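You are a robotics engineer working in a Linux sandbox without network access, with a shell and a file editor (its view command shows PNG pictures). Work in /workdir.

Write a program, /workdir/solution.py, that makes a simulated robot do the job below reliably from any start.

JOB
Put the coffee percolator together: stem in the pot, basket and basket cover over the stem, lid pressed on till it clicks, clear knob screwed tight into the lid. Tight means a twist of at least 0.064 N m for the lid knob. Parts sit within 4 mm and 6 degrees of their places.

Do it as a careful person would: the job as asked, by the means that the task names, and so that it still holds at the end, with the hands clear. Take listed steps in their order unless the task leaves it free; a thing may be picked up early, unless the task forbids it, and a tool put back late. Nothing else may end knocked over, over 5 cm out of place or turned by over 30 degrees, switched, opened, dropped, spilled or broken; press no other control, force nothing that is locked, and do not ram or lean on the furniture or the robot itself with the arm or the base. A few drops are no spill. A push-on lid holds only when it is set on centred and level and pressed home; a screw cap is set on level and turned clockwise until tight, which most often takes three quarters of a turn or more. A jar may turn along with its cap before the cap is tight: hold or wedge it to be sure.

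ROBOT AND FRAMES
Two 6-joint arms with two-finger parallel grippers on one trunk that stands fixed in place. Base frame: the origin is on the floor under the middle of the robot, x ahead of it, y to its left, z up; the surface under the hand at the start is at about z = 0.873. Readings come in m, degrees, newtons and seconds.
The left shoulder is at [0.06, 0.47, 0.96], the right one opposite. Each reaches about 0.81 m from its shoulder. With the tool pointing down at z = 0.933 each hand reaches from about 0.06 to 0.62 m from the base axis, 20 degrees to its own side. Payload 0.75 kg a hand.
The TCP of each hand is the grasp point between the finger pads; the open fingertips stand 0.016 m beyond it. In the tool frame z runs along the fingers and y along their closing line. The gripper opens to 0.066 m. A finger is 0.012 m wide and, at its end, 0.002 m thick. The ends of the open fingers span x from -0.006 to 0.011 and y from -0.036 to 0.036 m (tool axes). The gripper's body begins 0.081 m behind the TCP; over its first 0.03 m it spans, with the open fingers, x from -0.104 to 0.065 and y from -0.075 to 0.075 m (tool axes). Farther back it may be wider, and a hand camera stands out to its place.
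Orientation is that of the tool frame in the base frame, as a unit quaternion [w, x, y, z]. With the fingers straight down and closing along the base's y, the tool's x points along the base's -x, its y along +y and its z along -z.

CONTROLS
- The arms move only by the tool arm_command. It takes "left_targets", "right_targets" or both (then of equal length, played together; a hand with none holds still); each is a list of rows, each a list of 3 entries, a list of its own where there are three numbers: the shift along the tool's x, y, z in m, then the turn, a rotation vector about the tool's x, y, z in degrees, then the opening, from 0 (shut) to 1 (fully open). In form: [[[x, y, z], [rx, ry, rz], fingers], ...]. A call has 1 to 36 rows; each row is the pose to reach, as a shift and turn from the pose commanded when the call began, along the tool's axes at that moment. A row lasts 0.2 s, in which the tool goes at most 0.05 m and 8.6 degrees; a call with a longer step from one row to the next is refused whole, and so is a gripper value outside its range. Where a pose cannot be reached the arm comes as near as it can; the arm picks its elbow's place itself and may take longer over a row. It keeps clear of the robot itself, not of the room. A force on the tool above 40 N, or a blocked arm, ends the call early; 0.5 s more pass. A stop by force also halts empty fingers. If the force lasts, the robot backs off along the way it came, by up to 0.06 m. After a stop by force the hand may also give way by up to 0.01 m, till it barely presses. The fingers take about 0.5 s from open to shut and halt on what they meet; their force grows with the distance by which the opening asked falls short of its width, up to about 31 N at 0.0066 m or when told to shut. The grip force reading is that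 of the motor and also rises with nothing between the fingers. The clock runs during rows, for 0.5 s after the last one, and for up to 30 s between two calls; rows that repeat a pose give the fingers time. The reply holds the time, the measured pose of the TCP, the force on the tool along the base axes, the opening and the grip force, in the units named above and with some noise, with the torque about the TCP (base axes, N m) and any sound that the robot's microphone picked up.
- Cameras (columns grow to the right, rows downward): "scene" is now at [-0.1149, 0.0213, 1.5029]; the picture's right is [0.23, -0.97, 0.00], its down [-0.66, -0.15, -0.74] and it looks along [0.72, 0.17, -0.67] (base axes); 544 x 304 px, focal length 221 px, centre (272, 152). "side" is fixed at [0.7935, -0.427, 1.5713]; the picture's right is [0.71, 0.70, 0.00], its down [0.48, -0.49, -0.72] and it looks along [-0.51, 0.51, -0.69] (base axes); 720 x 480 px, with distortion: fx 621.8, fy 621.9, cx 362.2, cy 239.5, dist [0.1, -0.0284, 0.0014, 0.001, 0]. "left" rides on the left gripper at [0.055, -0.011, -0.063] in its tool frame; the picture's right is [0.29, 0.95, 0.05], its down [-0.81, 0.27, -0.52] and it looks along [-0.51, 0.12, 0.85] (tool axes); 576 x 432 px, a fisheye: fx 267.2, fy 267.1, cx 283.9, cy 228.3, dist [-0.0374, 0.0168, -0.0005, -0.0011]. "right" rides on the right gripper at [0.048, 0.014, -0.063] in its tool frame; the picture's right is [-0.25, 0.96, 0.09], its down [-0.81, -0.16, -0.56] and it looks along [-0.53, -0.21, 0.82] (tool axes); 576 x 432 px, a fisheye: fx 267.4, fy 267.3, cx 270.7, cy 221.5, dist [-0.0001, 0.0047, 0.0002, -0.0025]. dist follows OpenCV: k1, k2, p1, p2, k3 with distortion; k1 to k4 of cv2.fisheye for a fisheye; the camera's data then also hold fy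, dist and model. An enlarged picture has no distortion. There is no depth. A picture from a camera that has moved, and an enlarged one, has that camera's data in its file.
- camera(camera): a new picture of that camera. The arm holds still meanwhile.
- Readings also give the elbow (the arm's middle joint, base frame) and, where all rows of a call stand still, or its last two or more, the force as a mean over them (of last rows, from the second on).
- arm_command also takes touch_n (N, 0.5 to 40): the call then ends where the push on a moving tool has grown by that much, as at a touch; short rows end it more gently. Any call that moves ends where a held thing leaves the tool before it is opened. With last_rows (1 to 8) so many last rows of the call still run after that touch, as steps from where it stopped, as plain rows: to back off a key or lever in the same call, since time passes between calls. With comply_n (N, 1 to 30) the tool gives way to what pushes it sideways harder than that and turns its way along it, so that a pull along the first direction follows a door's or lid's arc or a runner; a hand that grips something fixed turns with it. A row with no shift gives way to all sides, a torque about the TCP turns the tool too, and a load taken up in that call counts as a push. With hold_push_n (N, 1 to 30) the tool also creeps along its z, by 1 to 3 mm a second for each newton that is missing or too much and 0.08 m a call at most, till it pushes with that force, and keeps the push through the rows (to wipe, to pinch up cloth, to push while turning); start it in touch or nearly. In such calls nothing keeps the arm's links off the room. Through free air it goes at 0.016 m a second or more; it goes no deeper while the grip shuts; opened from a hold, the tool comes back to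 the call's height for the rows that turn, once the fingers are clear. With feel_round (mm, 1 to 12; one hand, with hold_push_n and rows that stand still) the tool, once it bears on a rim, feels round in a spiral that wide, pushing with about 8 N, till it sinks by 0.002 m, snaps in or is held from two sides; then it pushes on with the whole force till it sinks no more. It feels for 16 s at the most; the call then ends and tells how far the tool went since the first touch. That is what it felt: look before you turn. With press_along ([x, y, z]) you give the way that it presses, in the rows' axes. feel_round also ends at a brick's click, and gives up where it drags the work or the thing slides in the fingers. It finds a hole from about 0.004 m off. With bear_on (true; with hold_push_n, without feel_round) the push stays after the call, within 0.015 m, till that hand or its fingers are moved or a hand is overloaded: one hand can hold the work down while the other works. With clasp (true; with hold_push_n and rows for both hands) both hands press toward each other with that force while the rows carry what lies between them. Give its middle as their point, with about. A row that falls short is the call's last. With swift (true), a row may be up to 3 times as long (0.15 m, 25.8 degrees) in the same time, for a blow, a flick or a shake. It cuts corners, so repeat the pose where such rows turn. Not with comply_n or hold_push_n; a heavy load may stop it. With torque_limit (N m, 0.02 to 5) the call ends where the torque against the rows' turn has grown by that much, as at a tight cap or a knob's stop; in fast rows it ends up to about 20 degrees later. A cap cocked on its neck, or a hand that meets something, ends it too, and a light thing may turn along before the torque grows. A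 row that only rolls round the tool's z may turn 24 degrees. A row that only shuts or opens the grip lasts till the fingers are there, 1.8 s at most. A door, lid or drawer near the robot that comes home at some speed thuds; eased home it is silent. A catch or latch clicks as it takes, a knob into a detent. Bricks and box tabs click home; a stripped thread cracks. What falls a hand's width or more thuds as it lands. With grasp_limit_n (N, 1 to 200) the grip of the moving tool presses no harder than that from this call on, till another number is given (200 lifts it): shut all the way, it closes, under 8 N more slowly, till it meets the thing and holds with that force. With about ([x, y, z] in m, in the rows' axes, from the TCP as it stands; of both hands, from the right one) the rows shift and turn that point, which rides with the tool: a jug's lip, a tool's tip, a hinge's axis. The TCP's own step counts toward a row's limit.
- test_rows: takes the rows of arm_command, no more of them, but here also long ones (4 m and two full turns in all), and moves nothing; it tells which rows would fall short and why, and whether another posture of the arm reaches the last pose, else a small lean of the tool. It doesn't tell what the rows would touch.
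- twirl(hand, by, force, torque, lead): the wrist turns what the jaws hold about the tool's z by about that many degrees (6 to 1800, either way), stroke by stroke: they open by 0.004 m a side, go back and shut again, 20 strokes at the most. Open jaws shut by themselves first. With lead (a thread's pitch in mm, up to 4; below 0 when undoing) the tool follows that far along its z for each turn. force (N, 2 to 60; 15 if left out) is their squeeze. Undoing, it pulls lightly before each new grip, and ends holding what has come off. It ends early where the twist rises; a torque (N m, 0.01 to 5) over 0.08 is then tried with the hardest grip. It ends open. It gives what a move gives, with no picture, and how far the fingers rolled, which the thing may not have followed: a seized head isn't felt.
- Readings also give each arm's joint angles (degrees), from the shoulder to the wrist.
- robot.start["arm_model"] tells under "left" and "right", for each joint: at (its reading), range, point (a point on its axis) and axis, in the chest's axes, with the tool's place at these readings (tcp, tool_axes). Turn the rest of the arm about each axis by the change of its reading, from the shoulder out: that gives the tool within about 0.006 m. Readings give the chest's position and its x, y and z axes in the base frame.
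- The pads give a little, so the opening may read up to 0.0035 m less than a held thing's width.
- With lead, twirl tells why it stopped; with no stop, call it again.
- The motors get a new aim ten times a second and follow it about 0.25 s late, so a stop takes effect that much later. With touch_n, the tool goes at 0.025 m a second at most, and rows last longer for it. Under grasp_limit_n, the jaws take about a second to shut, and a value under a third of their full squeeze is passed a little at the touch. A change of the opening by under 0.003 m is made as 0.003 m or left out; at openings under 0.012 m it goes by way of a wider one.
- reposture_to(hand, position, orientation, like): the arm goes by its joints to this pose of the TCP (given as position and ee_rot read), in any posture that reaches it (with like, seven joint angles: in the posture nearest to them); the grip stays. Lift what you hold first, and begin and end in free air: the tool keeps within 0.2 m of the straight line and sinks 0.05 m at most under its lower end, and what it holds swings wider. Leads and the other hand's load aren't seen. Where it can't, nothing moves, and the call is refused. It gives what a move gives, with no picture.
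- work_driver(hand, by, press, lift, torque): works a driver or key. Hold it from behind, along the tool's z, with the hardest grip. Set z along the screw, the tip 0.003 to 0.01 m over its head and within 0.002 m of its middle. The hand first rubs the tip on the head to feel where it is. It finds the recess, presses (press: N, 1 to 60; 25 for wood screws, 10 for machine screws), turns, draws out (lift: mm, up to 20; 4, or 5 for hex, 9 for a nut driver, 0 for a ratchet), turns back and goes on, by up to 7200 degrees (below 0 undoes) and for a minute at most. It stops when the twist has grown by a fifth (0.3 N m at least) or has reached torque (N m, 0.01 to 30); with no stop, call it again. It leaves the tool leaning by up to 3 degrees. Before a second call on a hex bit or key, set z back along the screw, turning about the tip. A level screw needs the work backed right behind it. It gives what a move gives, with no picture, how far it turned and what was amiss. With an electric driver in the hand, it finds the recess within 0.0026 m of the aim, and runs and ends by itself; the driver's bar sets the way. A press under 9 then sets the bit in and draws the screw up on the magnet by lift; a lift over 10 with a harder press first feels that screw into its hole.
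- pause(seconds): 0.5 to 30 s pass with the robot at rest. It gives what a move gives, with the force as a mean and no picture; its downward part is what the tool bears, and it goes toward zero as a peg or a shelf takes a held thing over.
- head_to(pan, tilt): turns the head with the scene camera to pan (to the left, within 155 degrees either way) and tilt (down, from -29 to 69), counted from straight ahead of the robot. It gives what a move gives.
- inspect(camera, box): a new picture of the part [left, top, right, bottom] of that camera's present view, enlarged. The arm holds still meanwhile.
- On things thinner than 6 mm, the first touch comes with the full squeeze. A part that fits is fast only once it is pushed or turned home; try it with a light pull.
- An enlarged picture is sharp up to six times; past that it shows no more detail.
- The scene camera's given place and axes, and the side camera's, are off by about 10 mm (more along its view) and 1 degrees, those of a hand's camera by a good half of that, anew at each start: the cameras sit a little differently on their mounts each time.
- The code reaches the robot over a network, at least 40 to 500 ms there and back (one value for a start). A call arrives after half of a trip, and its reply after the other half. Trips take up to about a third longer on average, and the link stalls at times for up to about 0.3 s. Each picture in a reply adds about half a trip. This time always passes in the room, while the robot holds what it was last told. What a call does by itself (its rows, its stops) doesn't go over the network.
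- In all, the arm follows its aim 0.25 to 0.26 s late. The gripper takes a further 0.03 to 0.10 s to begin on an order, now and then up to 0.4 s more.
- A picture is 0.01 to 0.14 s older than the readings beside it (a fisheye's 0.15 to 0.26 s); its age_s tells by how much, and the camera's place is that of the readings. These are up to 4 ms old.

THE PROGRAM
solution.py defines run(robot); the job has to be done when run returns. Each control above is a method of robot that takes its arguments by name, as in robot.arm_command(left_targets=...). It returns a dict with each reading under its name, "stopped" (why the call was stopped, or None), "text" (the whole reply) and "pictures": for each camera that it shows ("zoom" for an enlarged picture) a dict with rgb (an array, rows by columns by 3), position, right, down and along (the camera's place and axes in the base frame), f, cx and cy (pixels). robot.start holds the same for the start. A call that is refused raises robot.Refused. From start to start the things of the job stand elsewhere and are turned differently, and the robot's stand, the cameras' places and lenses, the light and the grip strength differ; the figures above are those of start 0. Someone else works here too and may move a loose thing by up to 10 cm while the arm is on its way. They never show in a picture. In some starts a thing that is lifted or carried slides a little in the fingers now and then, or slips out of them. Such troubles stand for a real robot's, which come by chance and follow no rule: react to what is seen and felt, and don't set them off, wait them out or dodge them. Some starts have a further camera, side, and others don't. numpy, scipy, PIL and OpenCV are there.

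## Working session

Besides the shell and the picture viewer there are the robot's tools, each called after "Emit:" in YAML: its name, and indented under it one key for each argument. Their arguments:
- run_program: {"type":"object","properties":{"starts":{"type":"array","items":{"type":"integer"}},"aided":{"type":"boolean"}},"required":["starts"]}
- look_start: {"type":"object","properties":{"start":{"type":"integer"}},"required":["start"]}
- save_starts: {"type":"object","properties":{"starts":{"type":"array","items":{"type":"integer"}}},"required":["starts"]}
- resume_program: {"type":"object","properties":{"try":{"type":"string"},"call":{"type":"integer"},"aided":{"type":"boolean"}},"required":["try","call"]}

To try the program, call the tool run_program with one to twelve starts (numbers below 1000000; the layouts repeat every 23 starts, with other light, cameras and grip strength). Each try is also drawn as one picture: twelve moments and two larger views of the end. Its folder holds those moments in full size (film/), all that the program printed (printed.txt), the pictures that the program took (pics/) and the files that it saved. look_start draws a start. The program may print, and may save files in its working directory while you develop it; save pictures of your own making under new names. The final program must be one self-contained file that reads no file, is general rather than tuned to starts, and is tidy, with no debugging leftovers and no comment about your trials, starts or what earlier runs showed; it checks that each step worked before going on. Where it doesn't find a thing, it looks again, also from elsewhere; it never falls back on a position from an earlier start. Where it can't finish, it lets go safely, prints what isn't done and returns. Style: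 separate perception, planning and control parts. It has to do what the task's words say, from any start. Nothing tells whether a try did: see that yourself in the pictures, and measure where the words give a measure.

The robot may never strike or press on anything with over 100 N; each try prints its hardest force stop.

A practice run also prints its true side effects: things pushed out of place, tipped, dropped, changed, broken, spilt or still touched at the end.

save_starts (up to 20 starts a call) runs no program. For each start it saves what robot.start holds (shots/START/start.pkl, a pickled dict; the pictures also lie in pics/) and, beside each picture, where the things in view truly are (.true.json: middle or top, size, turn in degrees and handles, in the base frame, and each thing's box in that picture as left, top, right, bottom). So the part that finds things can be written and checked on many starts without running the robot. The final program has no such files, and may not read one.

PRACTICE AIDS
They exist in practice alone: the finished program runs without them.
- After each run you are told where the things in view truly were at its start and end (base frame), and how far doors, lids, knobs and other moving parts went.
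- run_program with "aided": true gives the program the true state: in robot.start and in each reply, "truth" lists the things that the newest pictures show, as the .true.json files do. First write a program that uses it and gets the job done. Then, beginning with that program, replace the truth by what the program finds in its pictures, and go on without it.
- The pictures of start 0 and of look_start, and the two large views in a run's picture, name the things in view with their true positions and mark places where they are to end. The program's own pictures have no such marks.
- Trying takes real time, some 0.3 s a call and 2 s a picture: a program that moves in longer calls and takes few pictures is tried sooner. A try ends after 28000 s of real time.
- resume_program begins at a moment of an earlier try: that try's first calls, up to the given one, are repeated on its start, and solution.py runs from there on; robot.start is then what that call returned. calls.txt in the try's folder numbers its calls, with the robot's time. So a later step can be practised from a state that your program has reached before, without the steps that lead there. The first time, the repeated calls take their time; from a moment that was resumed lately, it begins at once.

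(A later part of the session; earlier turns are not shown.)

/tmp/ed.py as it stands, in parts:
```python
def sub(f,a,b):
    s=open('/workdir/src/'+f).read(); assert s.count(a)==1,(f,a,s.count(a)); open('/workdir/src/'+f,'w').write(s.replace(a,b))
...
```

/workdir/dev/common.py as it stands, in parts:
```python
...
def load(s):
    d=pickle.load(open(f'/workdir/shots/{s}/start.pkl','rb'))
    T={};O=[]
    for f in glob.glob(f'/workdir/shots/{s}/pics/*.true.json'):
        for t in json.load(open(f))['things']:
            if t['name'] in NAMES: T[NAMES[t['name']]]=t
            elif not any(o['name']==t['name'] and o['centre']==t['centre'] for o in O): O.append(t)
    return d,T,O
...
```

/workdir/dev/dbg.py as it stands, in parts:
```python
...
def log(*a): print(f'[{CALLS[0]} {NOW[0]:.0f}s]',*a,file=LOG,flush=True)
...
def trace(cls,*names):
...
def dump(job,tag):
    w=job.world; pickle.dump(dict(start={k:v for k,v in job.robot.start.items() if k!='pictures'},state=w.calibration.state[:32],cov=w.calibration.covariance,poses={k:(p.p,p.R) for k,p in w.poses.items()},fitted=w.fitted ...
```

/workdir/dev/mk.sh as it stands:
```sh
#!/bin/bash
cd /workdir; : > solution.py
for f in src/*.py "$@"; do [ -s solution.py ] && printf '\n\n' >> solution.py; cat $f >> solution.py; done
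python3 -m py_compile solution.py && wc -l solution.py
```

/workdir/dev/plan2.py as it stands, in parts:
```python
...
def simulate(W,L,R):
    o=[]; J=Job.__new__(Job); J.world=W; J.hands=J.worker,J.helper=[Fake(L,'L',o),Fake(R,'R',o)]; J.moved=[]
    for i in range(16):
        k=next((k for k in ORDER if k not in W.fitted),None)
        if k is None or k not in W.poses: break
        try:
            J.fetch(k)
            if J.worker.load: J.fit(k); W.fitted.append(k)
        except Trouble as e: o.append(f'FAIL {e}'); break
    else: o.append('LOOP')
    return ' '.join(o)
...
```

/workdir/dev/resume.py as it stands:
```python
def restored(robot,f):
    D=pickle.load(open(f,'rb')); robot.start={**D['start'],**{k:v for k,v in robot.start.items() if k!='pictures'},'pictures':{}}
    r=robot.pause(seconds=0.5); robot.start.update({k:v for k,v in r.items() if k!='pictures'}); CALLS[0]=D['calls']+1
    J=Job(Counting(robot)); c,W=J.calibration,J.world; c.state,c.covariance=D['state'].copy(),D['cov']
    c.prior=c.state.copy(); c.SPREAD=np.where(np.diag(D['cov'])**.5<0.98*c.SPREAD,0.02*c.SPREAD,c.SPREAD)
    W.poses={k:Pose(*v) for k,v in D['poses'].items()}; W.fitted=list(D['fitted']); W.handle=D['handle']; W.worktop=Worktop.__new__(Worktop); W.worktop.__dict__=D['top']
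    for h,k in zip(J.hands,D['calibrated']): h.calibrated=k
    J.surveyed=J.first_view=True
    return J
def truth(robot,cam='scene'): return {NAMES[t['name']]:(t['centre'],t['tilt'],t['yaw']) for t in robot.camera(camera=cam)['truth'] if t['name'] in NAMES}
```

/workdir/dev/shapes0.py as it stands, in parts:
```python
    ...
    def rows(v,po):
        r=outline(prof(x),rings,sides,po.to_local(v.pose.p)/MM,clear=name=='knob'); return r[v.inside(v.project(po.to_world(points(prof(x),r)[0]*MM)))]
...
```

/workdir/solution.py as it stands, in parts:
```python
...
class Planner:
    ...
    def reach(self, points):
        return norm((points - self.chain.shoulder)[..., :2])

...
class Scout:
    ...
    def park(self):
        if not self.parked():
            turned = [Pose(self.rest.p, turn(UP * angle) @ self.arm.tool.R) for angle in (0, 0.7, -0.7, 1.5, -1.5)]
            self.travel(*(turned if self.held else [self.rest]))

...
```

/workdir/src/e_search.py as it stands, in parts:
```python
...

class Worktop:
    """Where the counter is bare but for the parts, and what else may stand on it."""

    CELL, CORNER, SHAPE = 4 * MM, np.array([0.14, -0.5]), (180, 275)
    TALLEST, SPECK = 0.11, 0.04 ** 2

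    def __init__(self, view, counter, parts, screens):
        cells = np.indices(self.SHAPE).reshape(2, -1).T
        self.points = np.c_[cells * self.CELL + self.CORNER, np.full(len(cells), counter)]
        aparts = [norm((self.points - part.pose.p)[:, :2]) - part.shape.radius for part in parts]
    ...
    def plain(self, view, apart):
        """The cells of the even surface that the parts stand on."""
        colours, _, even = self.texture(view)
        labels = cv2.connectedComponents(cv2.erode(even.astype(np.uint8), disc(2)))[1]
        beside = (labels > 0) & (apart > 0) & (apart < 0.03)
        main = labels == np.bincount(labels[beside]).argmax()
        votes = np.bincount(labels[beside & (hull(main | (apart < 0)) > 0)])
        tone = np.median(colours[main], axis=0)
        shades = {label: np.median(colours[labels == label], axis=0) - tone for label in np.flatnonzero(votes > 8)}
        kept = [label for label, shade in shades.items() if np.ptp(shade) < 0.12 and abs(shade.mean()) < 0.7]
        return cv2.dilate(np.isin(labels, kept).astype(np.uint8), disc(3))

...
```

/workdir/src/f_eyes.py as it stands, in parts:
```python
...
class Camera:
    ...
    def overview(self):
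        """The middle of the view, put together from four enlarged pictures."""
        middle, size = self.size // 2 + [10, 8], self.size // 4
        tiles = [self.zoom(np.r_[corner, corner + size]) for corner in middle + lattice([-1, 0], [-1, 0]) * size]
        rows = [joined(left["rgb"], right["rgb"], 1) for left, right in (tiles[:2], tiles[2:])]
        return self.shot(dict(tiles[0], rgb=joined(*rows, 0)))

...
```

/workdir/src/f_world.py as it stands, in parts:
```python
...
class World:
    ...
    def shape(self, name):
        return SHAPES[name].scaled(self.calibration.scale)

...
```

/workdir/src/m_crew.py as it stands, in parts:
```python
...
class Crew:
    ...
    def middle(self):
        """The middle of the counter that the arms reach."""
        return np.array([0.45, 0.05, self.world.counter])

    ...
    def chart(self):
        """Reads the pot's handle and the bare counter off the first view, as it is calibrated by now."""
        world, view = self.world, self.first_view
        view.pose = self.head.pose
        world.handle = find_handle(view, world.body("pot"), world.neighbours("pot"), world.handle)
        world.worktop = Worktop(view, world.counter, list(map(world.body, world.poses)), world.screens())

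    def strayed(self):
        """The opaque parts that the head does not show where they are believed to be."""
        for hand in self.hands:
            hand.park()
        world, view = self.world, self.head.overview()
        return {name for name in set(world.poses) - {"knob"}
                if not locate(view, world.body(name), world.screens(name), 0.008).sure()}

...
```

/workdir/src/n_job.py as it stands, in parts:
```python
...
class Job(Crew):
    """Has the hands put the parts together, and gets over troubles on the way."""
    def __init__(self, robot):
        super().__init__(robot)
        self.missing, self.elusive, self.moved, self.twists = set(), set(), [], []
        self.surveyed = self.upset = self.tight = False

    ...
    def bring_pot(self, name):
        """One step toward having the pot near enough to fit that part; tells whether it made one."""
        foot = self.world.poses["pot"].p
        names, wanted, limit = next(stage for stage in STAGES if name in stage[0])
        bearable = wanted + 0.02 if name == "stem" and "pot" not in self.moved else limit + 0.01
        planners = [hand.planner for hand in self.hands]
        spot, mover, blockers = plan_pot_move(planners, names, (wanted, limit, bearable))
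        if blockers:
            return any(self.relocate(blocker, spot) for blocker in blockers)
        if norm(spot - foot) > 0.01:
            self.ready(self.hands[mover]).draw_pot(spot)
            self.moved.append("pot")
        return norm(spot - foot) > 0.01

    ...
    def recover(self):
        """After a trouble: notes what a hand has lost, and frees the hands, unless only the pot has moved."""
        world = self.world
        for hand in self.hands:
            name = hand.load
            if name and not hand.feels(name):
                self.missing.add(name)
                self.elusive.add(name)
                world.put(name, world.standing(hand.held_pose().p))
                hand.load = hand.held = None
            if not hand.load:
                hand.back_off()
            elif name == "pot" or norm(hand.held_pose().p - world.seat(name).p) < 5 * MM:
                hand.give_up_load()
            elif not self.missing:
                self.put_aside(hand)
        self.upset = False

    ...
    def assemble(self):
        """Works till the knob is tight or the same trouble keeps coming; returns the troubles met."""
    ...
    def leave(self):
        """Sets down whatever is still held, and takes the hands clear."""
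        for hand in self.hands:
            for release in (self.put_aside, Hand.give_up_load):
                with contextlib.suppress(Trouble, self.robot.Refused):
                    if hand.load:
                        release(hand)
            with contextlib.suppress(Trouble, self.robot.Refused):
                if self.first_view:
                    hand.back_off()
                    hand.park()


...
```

```bash
cd /workdir; awk '/PRESS_HOME/{p=1} p' runs/056_start181/log.txt | grep -v settle | cut -c1-150 | head -50; echo; awk '/PRESS_HOME/{p=1} p' runs/059_start204/log.txt | cut -c1-150 | head -30; sed -n 252,268p runs/068_start227/calls.txt | cut -c1-220; cd runs/068_start227; python3 - <<'E'
import cv2,numpy as np
ims=[cv2.imread(f) for f in ['v072_knob.jpg','v075_knob.jpg','v076_knob.jpg','v079_knob.jpg']]
ims=[cv2.resize(i,(int(i.shape[1]*450/i.shape[0]),450)) for i in ims]
cv2.imwrite('/workdir/view/m.png',np.hstack(ims))
E
```

```text
[245 498s] PRESS_HOME left
[248 503s] !! snap None
[249 504s] LET_GO left
[251 508s] TAKE left knob
[253 514s]   v68 knob sc 0.72 sh 1.00 lk 0.75 r15 d [0.4 0.4 0.3] tilt [ 0.2 -0.6]
[255 518s] TROUBLE the fingers do not get round the knob
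[255 518s] RECOVER 
[257 522s] TAKE left knob
[259 524s]   v69 knob sc 0.70 sh 1.00 lk 0.83 r15 d [-0.2  0.1  0.5] tilt [ 0.1 -0.3]
[267 537s]   took gap 27.9 pitch 45 q [56.2 55.1 43.6  5.1 33.7 -7.8]
[269 538s]   v70 knob sc 0.79 sh 0.86 lk 0.73 r8 d [-1.5  0.5  2.4] tilt [ 0.1 -0.7]
[269 538s] SET_IN left knob
[271 545s]   v71 lid sc 0.87 sh 0.94 lk 1.54 r15 d [-0.8 -0.8  0.4] tilt [-0.1 -0.1]
[272 545s]   v72 lid sc 0.86 sh 0.87 lk 1.55 r5 d [-0.2  0.2  0.2] tilt [-0.1 -0.1]
[272 545s]   aim [ -0.2   0.1 155.1] potz 0.6
[273 545s]   v73 knob sc 0.69 sh 0.90 lk 0.00 r8 d [-0.5  0.8 -1.9] tilt [-0.5 -0.4]
[281 558s]   lower False miss [-1.7  1.7 -5.4] depth 2.9 q [ 24.9   0.7 102.5  38.9  40.6 -57.3]
[287 567s]   lower False miss [-2.4  0.3 -4.1] depth 2.9 q [ 24.6   0.7 102.7  39.3  40.5 -57.5]
[297 580s]   lower False miss [-2.1  1.8 -5.7] depth 2.9 q [ 25.    0.5 102.6  38.6  40.5 -56.8]
[308 595s]   lower False miss [-2.8  2.  -5.6] depth 2.9 q [ 25.1   0.8 102.3  38.9  40.1 -56.9]
[315 605s]   lower False miss [-1.7  2.8 -5.7] depth 2.9 q [ 24.9   1.  102.1  39.   40.7 -57.1]
[320 613s]   lower False miss [-2.1  1.9 -5.6] depth 2.9 q [ 24.6   0.8 102.3  39.1  41.1 -57.2]
[321 615s] TROUBLE the knob does not go down to its seat
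[321 615s] RECOVER 
[321 615s] PUT_ASIDE 
[321 615s] SET_DOWN left [444.  -12.  869.8]
[324 624s]   v74 knob sc 0.71 sh 0.92 lk 0.85 r8 d [-1.9 -0.1 -2.4] tilt [ 0.7 -0.8]
[325 627s] LET_GO left
[328 631s]   v75 knob sc 0.76 sh 1.00 lk 0.67 r15 d [-0.1  0.1  1.5] tilt [0.6 0.2]
[328 631s] TAKE left knob
[330 635s]   v76 knob sc 0.79 sh 1.00 lk 0.25 r15 d [-0.6 -0.1 -0.5] tilt [ 0.2 -0.4]
[337 646s]   took gap 27.9 pitch 25 q [ 56.2  41.9  60.9 -14.6  52.1  31.3]
[339 648s]   v77 knob sc 0.73 sh 0.85 lk 0.97 r8 d [-0.3 -0.3  1. ] tilt [ 0.3 -1.1]
[339 648s] SET_IN left knob
[341 654s]   v78 lid sc 0.91 sh 0.83 lk 1.61 r15 d [-4.6  6.8  0.7] tilt [-0.2 -0.3]
[343 656s]   v79 lid sc 0.90 sh 0.88 lk 1.59 r15 d [0.1 0.1 0.2] tilt [-0.3 -0.3]
[344 656s]   v80 lid sc 0.89 sh 0.82 lk 1.60 r5 d [-0.2 -0.   0.4] tilt [-0.2 -0.3]
[344 656s]   aim [ -0.2  -0.1 155.3] potz 0.9
[345 656s]   v81 knob sc 0.70 sh 0.85 lk 0.03 r8 d [-0.3  0.8 -3.3] tilt [ 1.5 -1.4]
[349 663s]   lower True miss [-1.5  1.2 -0.9] depth 3.1 q [38.4  4.7 90.  -9.3 55.6 20.3]
[349 663s] LET_GO left
[353 674s]   v82 lid sc 0.86 sh 0.97 lk 1.48 r10 d [ 1.  -1.5 -0.1] tilt [0.1 0.1]
[356 679s] TURN_KNOB left 9
[375 703s]   twists False 16 [8, 10, 12, 11, 9, 8, 6, 12, 13, 10, 8, 9, 9, 9, 10, 9]
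[379 724s]   v83 lid sc 0.81 sh 0.91 lk 1.42 r10 d [-0.9  1.6  0. ] tilt [ 0.2 -0.3]
[387 733s] TURN_KNOB left 9
[404 755s]   twists True 30 [10, 9, 8, 11, 8, 11, 9, 9, 8, 12, 14, 10, 12, 16, 23, 24]
[407 765s] END

[230 506s] PRESS_HOME left
[233 510s] !! snap None
[234 512s] LET_GO left
[236 516s] TAKE left knob
[238 522s]   v69 knob sc 0.76 sh 1.00 lk 1.71 r15 d [-0.8 -0.5  0.5] tilt [ 0.1 -0.3]
[239 524s]   settle [-0.6 -1.  -0.8]
[240 526s] TROUBLE the fingers do not get round the knob
[240 526s] RECOVER 
[242 530s] TAKE left knob
[244 532s]   v70 knob sc 0.70 sh 1.00 lk 1.20 r15 d [-0.1  0.3  0.6] tilt [ 0.2 -0.3]
[246 534s]   settle [ 0.4 -1.2  0.2]
[248 538s]   settle [ 0.7 -0.3 -1. ]
[250 541s]   took gap 27.7 pitch 45 q [56.4 55.1 43.9  3.5 33.4 -6. ]
[252 543s]   v71 knob sc 0.76 sh 0.84 lk 0.70 r8 d [-0.9  0.2 -0.3] tilt [ 0.1 -0.2]
[252 543s] SET_IN left knob
[254 550s]   v72 lid sc 0.82 sh 0.99 lk 1.46 r15 d [-0.  -0.8 -0.1] tilt [-0.2 -0. ]
[255 550s]   v73 lid sc 0.82 sh 1.00 lk 1.47 r5 d [-0.1  0.1  0.1] tilt [-0.2 -0. ]
[255 550s]   aim [ -0.1   0.  154.7] potz 0.3
[256 550s]   v74 knob sc 0.79 sh 0.89 lk 0.01 r8 d [-0.3  0.1 -6. ] tilt [ 1.7 -3. ]
[258 555s]   settle [-0.4 -0.8  0.3]
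[259 556s]   settle [-0.6 -0.2  0.4]
[260 558s]   lower True miss [-0.1  0.5 -0.9] depth 2.8 q [ 26.2  -1.8 106.5  41.1  36.6 -58.4]
[260 558s] LET_GO left
[265 572s]   v75 lid sc 0.77 sh 0.98 lk 1.38 r10 d [-0.1 -0.1  0.4] tilt [ 0.2 -0.1]
[267 575s]   settle [ 0.  -0.6 -0.5]
[269 578s] TURN_KNOB left 9
[288 602s]   twists False 16 [12, 13, 12, 8, 9, 10, 10, 8, 8, 10, 4, 9, 9, 5, 11, 6]
[292 622s]   v76 lid sc 0.71 sh 0.92 lk 1.29 r10 d [-2.   2.9 -0.4] tilt [ 0.3 -0. ]
[293 624s]   settle [ 0.6 -0.1 -1. ]
[295 627s] TURN_KNOB left 9
252 525.4 s inspect
253 526.1 s inspect
254 526.7 s inspect
255 529.3 s arm_command
256 531.1 s arm_command
257 532.2 s arm_command
258 534.8 s arm_command
259 535.9 s arm_command
260 537.0 s arm_command
261 538.4 s arm_command
262 539.5 s arm_command
263 541.4 s arm_command
264 542.6 s arm_command
265 543.7 s arm_command
266 544.8 s arm_command
267 546.3 s arm_command
268 547.8 s arm_command
```

View /workdir/view/m.png

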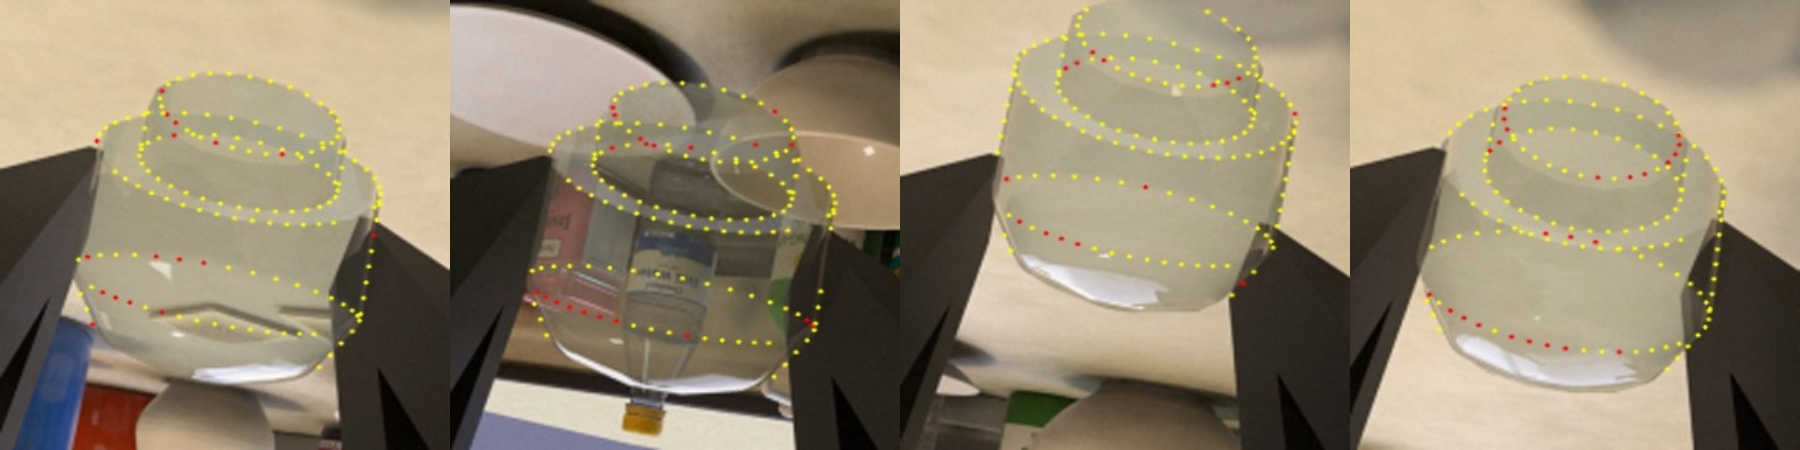

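```bash
cd /workdir/dev; cat ed.py; python3 - <<'E'
from ed import *
sub('e_search.py','''        tone = np.median(colours[main], axis=0)
        shades = {label: np.median(colours[labels == label], axis=0) - tone for label in np.flatnonzero(votes > 8)}
        kept = [label for label, shade in shades.items() if np.ptp(shade) < 0.12 and abs(shade.mean()) < 0.7]
''','''        kept = [label for label in np.flatnonzero(votes > 8) if same_tone(colours, labels == label, main)]
''')
sub('e_search.py','''class Worktop:
''','''def same_tone(colours, patch, surface):
    """Whether a patch has the colour of the nearest stretch of a surface, but for shade."""
    apart = cv2.distanceTransform((~patch).astype(np.uint8), cv2.DIST_L2, 5)
    nearest = surface & (apart < apart[surface].min() + 12)
    shade = np.median(colours[patch], axis=0) - np.median(colours[nearest], axis=0)
    return np.ptp(shade) < 0.12 and abs(shade.mean()) < 0.6


class Worktop:
''')
E
cd ..; sed -i 's/first_view/head_view/g' src/m_crew.py src/n_job.py dev/resume.py; sed -n 85,120p src/e_search.py; sed -n 55,100p src/f_eyes.py; python3 - <<'E'
import pickle
R=pickle.load(open('/tmp/rows.pkl','rb'))
H=[r for r in R if r[8]>=0.5 and r[3]>8]
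old=lambda r:r[4]<0.12 and abs(r[5])<0.7
new=lambda r:r[6]<0.12 and abs(r[7])<0.6
print(len(H))
for r in R:
    if r[3]>8 and old(r)!=new(r): print('%s size %d beside %d votes %d  glob %.3f %.2f  loc %.3f %.2f hid %.2f'%r[:9],r[9],new(r))
E
```

```text
def sub(f,a,b):
    s=open('/workdir/src/'+f).read(); assert s.count(a)==1,(f,a,s.count(a)); open('/workdir/src/'+f,'w').write(s.replace(a,b))
def between(f,a,b,new):
    "replaces from the start of a up to the start of b (or the end)"
    s=open('/workdir/src/'+f).read(); assert s.count(a)==1,(f,a,s.count(a)); i=s.index(a); j=s.index(b,i+1) if b else len(s)
    open('/workdir/src/'+f,'w').write(s[:i]+new+s[j:])
        points = np.tile(line, (2, 1))
        sides = np.repeat([-HANDLE_RADIUS, HANDLE_RADIUS], len(line))[:, None]
        points += sides * unit(np.cross(tangents, points - view.pose.p))
        pixels, normals = view.trace(points, tangents)
        shown = view.holds(pixels) & ~hidden(points, view.pose.p, [pot, *screens])
        fit = view.agreement(pixels, view.slant_of(normals), 1.5 * MM * view.pixels_per_metre(line[0]))
        lengths.append((fit - 0.35) @ shown * norm(line[1] - line[0]))
    return bearings[np.argmax(lengths + 3 * MM * np.cos(bearings - before))]


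def disc(radius):
    return cv2.getStructuringElement(cv2.MORPH_ELLIPSE, (2 * radius + 1, 2 * radius + 1))


def without_specks(mask, least):
    """The patches of a mask that have at least that many cells."""
    patches = cv2.connectedComponents(mask.astype(np.uint8))[1]
    return ((patches > 0) & (np.bincount(patches.ravel())[patches] >= least)).astype(np.uint8)


def hull(mask):
    corners = cv2.convexHull(cv2.findNonZero(mask.astype(np.uint8)))
    return cv2.fillConvexPoly(np.zeros(mask.shape, np.uint8), corners, 1)


def same_tone(colours, patch, surface):
    """Whether a patch has the colour of the nearest stretch of a surface, but for shade."""
    apart = cv2.distanceTransform((~patch).astype(np.uint8), cv2.DIST_L2, 5)
    nearest = surface & (apart < apart[surface].min() + 12)
    shade = np.median(colours[patch], axis=0) - np.median(colours[nearest], axis=0)
    return np.ptp(shade) < 0.12 and abs(shade.mean()) < 0.6


class Worktop:
    """Where the counter is bare but for the parts, and what else may stand on it."""

        return self.calibration.eye(self.name, self.q, self.bracket)

    def doubt(self, point):
        return self.calibration.doubt(self.name, self.q, self.pose, point)

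    def pixels(self, local):
        """Where points in the camera's frame lie in its plain picture."""
        lens, local = self.lens, np.atleast_2d(local)
        if lens.get("model") == "fisheye":
            angle = np.arctan2(norm(local[:, :2]), local[:, 2])
            bent = angle * np.polyval([*lens["dist"][3::-1], 1], angle ** 2)
            flat = unit(local[:, :2]) * bent[:, None]
        else:
            flat = local[:, :2] / np.maximum(local[:, 2:], 0.01)
        return flat * [lens["f"], lens.get("fy", lens["f"])] + [lens["cx"], lens["cy"]]

    def zoom(self, box):
        return self.robot.inspect(camera=self.name, box=[int(round(b)) for b in box])["pictures"]["zoom"]

    def shot(self, picture):
        return Shot(picture, self.name, self.q, self.bracket_of(picture), self.calibration)

    def overview(self):
        """The middle of the view, put together from four enlarged pictures."""
        middle, size = self.size // 2 + [10, 8], self.size // 4
        tiles = [self.zoom(np.r_[corner, corner + size]) for corner in middle + lattice([-1, 0], [-1, 0]) * size]
        rows = [joined(left["rgb"], right["rgb"], 1) for left, right in (tiles[:2], tiles[2:])]
        return self.shot(dict(tiles[0], rgb=joined(*rows, 0)))

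    def wide(self):
        """The widest picture that is of use."""
        return self.shot(self.zoom(np.tile(self.size // 2, 2) + [-180, -196, 180, 164]))

    def look(self, bodies, margin):
        """An enlarged picture of the places of some bodies, with a margin (in m) round them."""
        local = self.pose.to_local(np.vstack([body.extent() for body in bodies]))
        pixels, pad = self.pixels(local), margin * self.lens["f"] / norm(local)[:, None]
        limit = np.minimum(self.size / 2, 185 if self.arm else np.inf)
        first, last = self.size / 2 - limit, self.size / 2 + limit
        low = np.clip((pixels - pad).min(axis=0), first, last - 40)
        high = np.clip((pixels + pad).max(axis=0), low + 40, last)
        picture = self.zoom(np.r_[low, high])
        if bodies[0].shape.clear:
            picture = reduced(picture, np.clip(local[:, 2].mean() / picture["f"] / (0.25 * MM), 0.1, 1))
        return self.shot(picture)

156
059_start199 size 476 beside 176 votes 108  glob 0.241 -0.31  loc 0.022 -0.08 hid 0.00 [0.40854622 0.24842017] True
065_start199 size 475 beside 175 votes 108  glob 0.241 -0.31  loc 0.020 -0.08 hid 0.00 [0.40842947 0.24784   ] True
068_start227 size 425 beside 65 votes 15  glob 0.148 -0.26  loc 0.042 -0.07 hid 0.00 [0.43614118 0.21721412] True
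```

```bash
cd /workdir/dev; python3 - <<'E'
from ed import *
sub('m_crew.py','''        """Reads the pot's handle and the bare counter off the first view, as it is calibrated by now."""
''','''        """Reads the pot's handle and the bare counter off the head's view, as it is calibrated by now."""
''')
sub('m_crew.py','''    def strayed(self):
        """The opaque parts that the head does not show where they are believed to be."""
        for hand in self.hands:
            hand.park()
        world, view = self.world, self.head.overview()
''','''    def clear_view(self):
        """A new view from the head, with the hands out of the way."""
        for hand in self.hands:
            hand.park()
        return self.head.overview()

    def strayed(self):
        """The opaque parts that the head does not show where they are believed to be."""
        world, view = self.world, self.clear_view()
''')
sub('m_crew.py','''        for hand in self.hands:
            hand.park()
        yield self.head.overview(), [], self.middle(), 0.45
''','''        yield self.clear_view(), [], self.middle(), 0.45
''')
sub('n_job.py','''        self.missing, self.elusive, self.moved, self.twists = set(), set(), [], []
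''','''        self.missing, self.elusive, self.recharted = set(), set(), set()
        self.moved, self.twists = [], []
''')
sub('n_job.py','''        """One step toward having the pot near enough to fit that part; tells whether it made one."""
''','''        """One step toward having the pot near enough to fit that part; tells whether it made one.

        If no known spot is near enough, the counter is looked over anew, once for each part.
        """
''')
sub('n_job.py','''        if blockers:
            return any(''','''        if self.worker.planner.reach(spot) > limit + 0.01 and name not in self.recharted:
            self.recharted.add(name)
            self.head_view = self.clear_view()
            self.chart()
            return True
        if blockers:
            return any(''')
E
cat > t_rc.py <<'E'
_step=Job.step
def step(s):
    if s.surveyed and not any(h.load for h in s.hands) and not s.upset: dump(s,'c%03d'%CALLS[0])
    try: _step(s)
    except Trouble as e:
        if not getattr(e,'seen',0): log('TROUBLE',e)
        raise
Job.step=step
trace(Job,'chart')
def run(robot):
    J=restored(robot,'/workdir/runs/068_start227/state_c180.pkl'); J.moved=['stem','pot']
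    t=J.assemble(); J.leave(); log('END',t,J.tight)
E
cd ..; dev/mk.sh dev/dbg.py dev/resume.py dev/t_rc.py; python3 -m py_compile solution.py; sed -n 25,54p src/f_eyes.py; sed -n 178,183p runs/068_start227/calls.txt
```

```text
2699 solution.py


class Camera:
    """The scene camera, or that of an arm."""

    def __init__(self, robot, name, calibration, arm=None):
        self.robot, self.name, self.calibration, self.arm = robot, name, calibration, arm
        self.adopt(robot.start["pictures"].get(name) or self.picture())

    def picture(self):
        return self.robot.camera(camera=self.name)["pictures"][self.name]

    def adopt(self, picture):
        self.lens, self.bracket = picture, self.bracket_of(picture)
        self.size = np.array(picture["rgb"].shape[1::-1])

    def bracket_of(self, picture):
        carrier = self.arm.chain.forward(self.q) if self.arm else Pose()
        return carrier.inverse() @ camera_pose(picture)

    @property
    def q(self):
        return self.arm.q if self.arm else None

    @property
    def mount(self):
        return self.bracket @ self.calibration.mount(self.name)

    @property
    def pose(self):
178 379.3 s arm_command
179 379.6 s inspect
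180 380.4 s inspect
181 392.2 s arm_command
182 398.9 s arm_command
183 399.1 s inspect
```

Emit:
resume_program:
  try: "068_start227"
  call: 180

```text
start 227: the program ran to its end; ended at 674 s after 151 calls; force stops 0; side effects: none; picture: runs/069_start227/film.png
truly, at the start (base frame, m): percolator pot middle [0.556, -0.002, 0.936], turned -83.0 degrees; percolator stem middle [0.441, 0.132, 0.94], turned -109.0 degrees; percolator basket middle [0.543, 0.203, 0.892], turned -17.0 degrees; basket cover middle [0.41, 0.027, 0.88], turned -5.0 degrees; percolator lid middle [0.44, -0.22, 0.886], turned 36.0 degrees; lid knob middle [0.466, -0.134, 0.884], turned 41.0 degrees
truly, at the end (base frame, m): percolator pot middle [0.45, 0.184, 0.936], turned -126.0 degrees; percolator stem middle [0.457, 0.194, 0.943], turned 175.0 degrees; percolator basket middle [0.457, 0.194, 0.957], turned -51.0 degrees; basket cover middle [0.457, 0.193, 0.984], turned -60.0 degrees; percolator lid middle [0.458, 0.194, 1.01], turned 42.0 degrees; lid knob middle [0.458, 0.194, 1.033], turned 166.0 degrees; enamel mug middle [0.589, -0.459, 0.909], turned 149.0 degrees; tea bag middle [0.625, -0.334, 0.874]
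truly, parts that move: dial turns from 0 (shut) to 355 (open) degrees: 0 at the start, 0 to 0 on the way, 0 at the end; utensil drawer slides from 0 (shut) to 360 (open) mm: 0 at the start, 0 to 0 on the way, 0 at the end
```

```bash
cd /workdir; grep -v settle runs/069_start227/log.txt | cut -c1-150 | head -70; cat runs/069_start227/printed.txt
```

```text
[189 390s] CHART 
[191 400s]   v1 pot sc 0.89 sh 0.41 lk 1.37 r15 d [0.3 0.  0.3] tilt [-0.2 -0.3]
[206 425s]   v2 pot sc 0.88 sh 0.52 lk 1.46 r20 d [0.5 0.8 0.6] tilt [-0.2 -0.3]
[209 444s]   v3 lid sc 0.91 sh 0.99 lk 1.60 r15 d [0.  0.4 0. ] tilt [-0.3  0.2]
[215 452s]   v4 lid sc 0.88 sh 0.83 lk 1.56 r8 d [-0.3  0.9 -0.2] tilt [-0.2  0. ]
[217 457s]   v5 lid sc 0.88 sh 0.82 lk 1.56 r8 d [ 0.4 -0.2  0.1] tilt [-0.2 -0.3]
[221 464s]   v6 lid sc 0.89 sh 0.99 lk 1.58 r15 d [ 0.1 -0.5  1. ] tilt [-0.3  0.2]
[225 481s]   v7 lid sc 0.90 sh 0.89 lk 1.59 r15 d [-3.  -2.4 -1.8] tilt [-0.2 -0.1]
[236 495s]   v8 lid sc 0.83 sh 0.85 lk 1.47 r8 d [-0.   0.1 -0.6] tilt [-0.3 -0.4]
[238 501s]   v9 pot sc 0.88 sh 0.45 lk 1.38 r15 d [-1.3 -0.4  1.2] tilt [ 0.1 -0.2]
[239 501s]   v10 lid sc 0.83 sh 0.85 lk 1.45 r8 d [ 0.1 -0.4 -0.2] tilt [-0.4  0.1]
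[241 508s]   v11 lid sc 0.82 sh 0.85 lk 1.43 r8 d [-0.  -0.   0.7] tilt [0.1 0.3]
[256 531s] !! snap None
[261 543s]   v12 knob sc 0.73 sh 0.97 lk 1.41 r15 d [-3.2 -1.7 -0.8] tilt [ 0.4 -0.3]
[268 554s]   v13 knob sc 0.78 sh 0.82 lk 1.41 r8 d [-1.2  0.1 -1. ] tilt [-0. -1.]
[270 562s]   v14 lid sc 0.85 sh 0.83 lk 1.51 r15 d [ 1.8 -1.2  0.1] tilt [-0.1 -0.1]
[271 562s]   v15 lid sc 0.83 sh 0.77 lk 1.50 r5 d [-0.   0.1  0.1] tilt [-0.1 -0.1]
[272 562s]   v16 knob sc 0.72 sh 0.86 lk 0.09 r8 d [-0.  -0.2 -4. ] tilt [ 0.6 -0.6]
[282 585s]   v17 lid sc 0.75 sh 0.97 lk 1.35 r10 d [0.5 0.1 0.4] tilt [ 0.1 -0.4]
[308 636s]   v18 lid sc 0.71 sh 0.92 lk 1.24 r10 d [-0.6  0.1  0. ] tilt [ 0.1 -0.4]
[331 674s] END [] True
```

```bash
cd /workdir; diff -r snap/src_final2 src; dev/mk.sh; python3 -m py_compile solution.py; awk 'length>115' solution.py | wc -l; grep -nE "pickle|open\(|truth|log\(" solution.py | head; md5sum solution.py
```

```text
diff -r snap/src_final2/e_search.py src/e_search.py
109a110,117
> def same_tone(colours, patch, surface):
>     """Whether a patch has the colour of the nearest stretch of a surface, but for shade."""
>     apart = cv2.distanceTransform((~patch).astype(np.uint8), cv2.DIST_L2, 5)
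>     nearest = surface & (apart < apart[surface].min() + 12)
>     shade = np.median(colours[patch], axis=0) - np.median(colours[nearest], axis=0)
>     return np.ptp(shade) < 0.12 and abs(shade.mean()) < 0.6
> 
> 
160,162c168
<         tone = np.median(colours[main], axis=0)
<         shades = {label: np.median(colours[labels == label], axis=0) - tone for label in np.flatnonzero(votes > 8)}
<         kept = [label for label, shade in shades.items() if np.ptp(shade) < 0.12 and abs(shade.mean()) < 0.7]
---
>         kept = [label for label in np.flatnonzero(votes > 8) if same_tone(colours, labels == label, main)]
diff -r snap/src_final2/m_crew.py src/m_crew.py
15c15
<         self.first_view, self.sought = None, []
---
>         self.head_view, self.sought = None, []
36c36
<         if not self.first_view:
---
>         if not self.head_view:
64c64
<         self.first_view = view
---
>         self.head_view = view
68,69c68,69
<         """Reads the pot's handle and the bare counter off the first view, as it is calibrated by now."""
<         world, view = self.world, self.first_view
---
>         """Reads the pot's handle and the bare counter off the head's view, as it is calibrated by now."""
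>         world, view = self.world, self.head_view
74,75c74,75
<     def strayed(self):
<         """The opaque parts that the head does not show where they are believed to be."""
---
>     def clear_view(self):
>         """A new view from the head, with the hands out of the way."""
78c78,82
<         world, view = self.world, self.head.overview()
---
>         return self.head.overview()
> 
>     def strayed(self):
>         """The opaque parts that the head does not show where they are believed to be."""
>         world, view = self.world, self.clear_view()
127,129c131
<         for hand in self.hands:
<             hand.park()
<         yield self.head.overview(), [], self.middle(), 0.45
---
>         yield self.clear_view(), [], self.middle(), 0.45
diff -r snap/src_final2/n_job.py src/n_job.py
14c14,15
<         self.missing, self.elusive, self.moved, self.twists = set(), set(), [], []
---
>         self.missing, self.elusive, self.recharted = set(), set(), set()
>         self.moved, self.twists = [], []
50c51,54
<         """One step toward having the pot near enough to fit that part; tells whether it made one."""
---
>         """One step toward having the pot near enough to fit that part; tells whether it made one.
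> 
>         If no known spot is near enough, the counter is looked over anew, once for each part.
>         """
55a60,64
>         if self.worker.planner.reach(spot) > limit + 0.01 and name not in self.recharted:
>             self.recharted.add(name)
>             self.head_view = self.clear_view()
>             self.chart()
>             return True
194c203
<                 if self.first_view:
---
>                 if self.head_view:
2617 solution.py
0
663:    colours = np.log(sample(view.image, view.project(points)[None])[0] + 10)
763:        soft = np.log(cv2.GaussianBlur(view.image, (0, 0), 1.2) + 25)
ad43627b50f10123df2e3908f333eb84  solution.py
```

```bash
cd /workdir; cp solution.py snap/solution_final3.py; rm -rf snap/src_final3; cp -r src snap/src_final3; sed -i 's/J.moved=\[\]$/J.moved=[]; J.recharted=set(ORDER)/' dev/plan2.py; dev/mk.sh dev/dbg.py dev/t_full.py; python3 -m py_compile solution.py && echo ok
```

```text
2709 solution.py
ok
```

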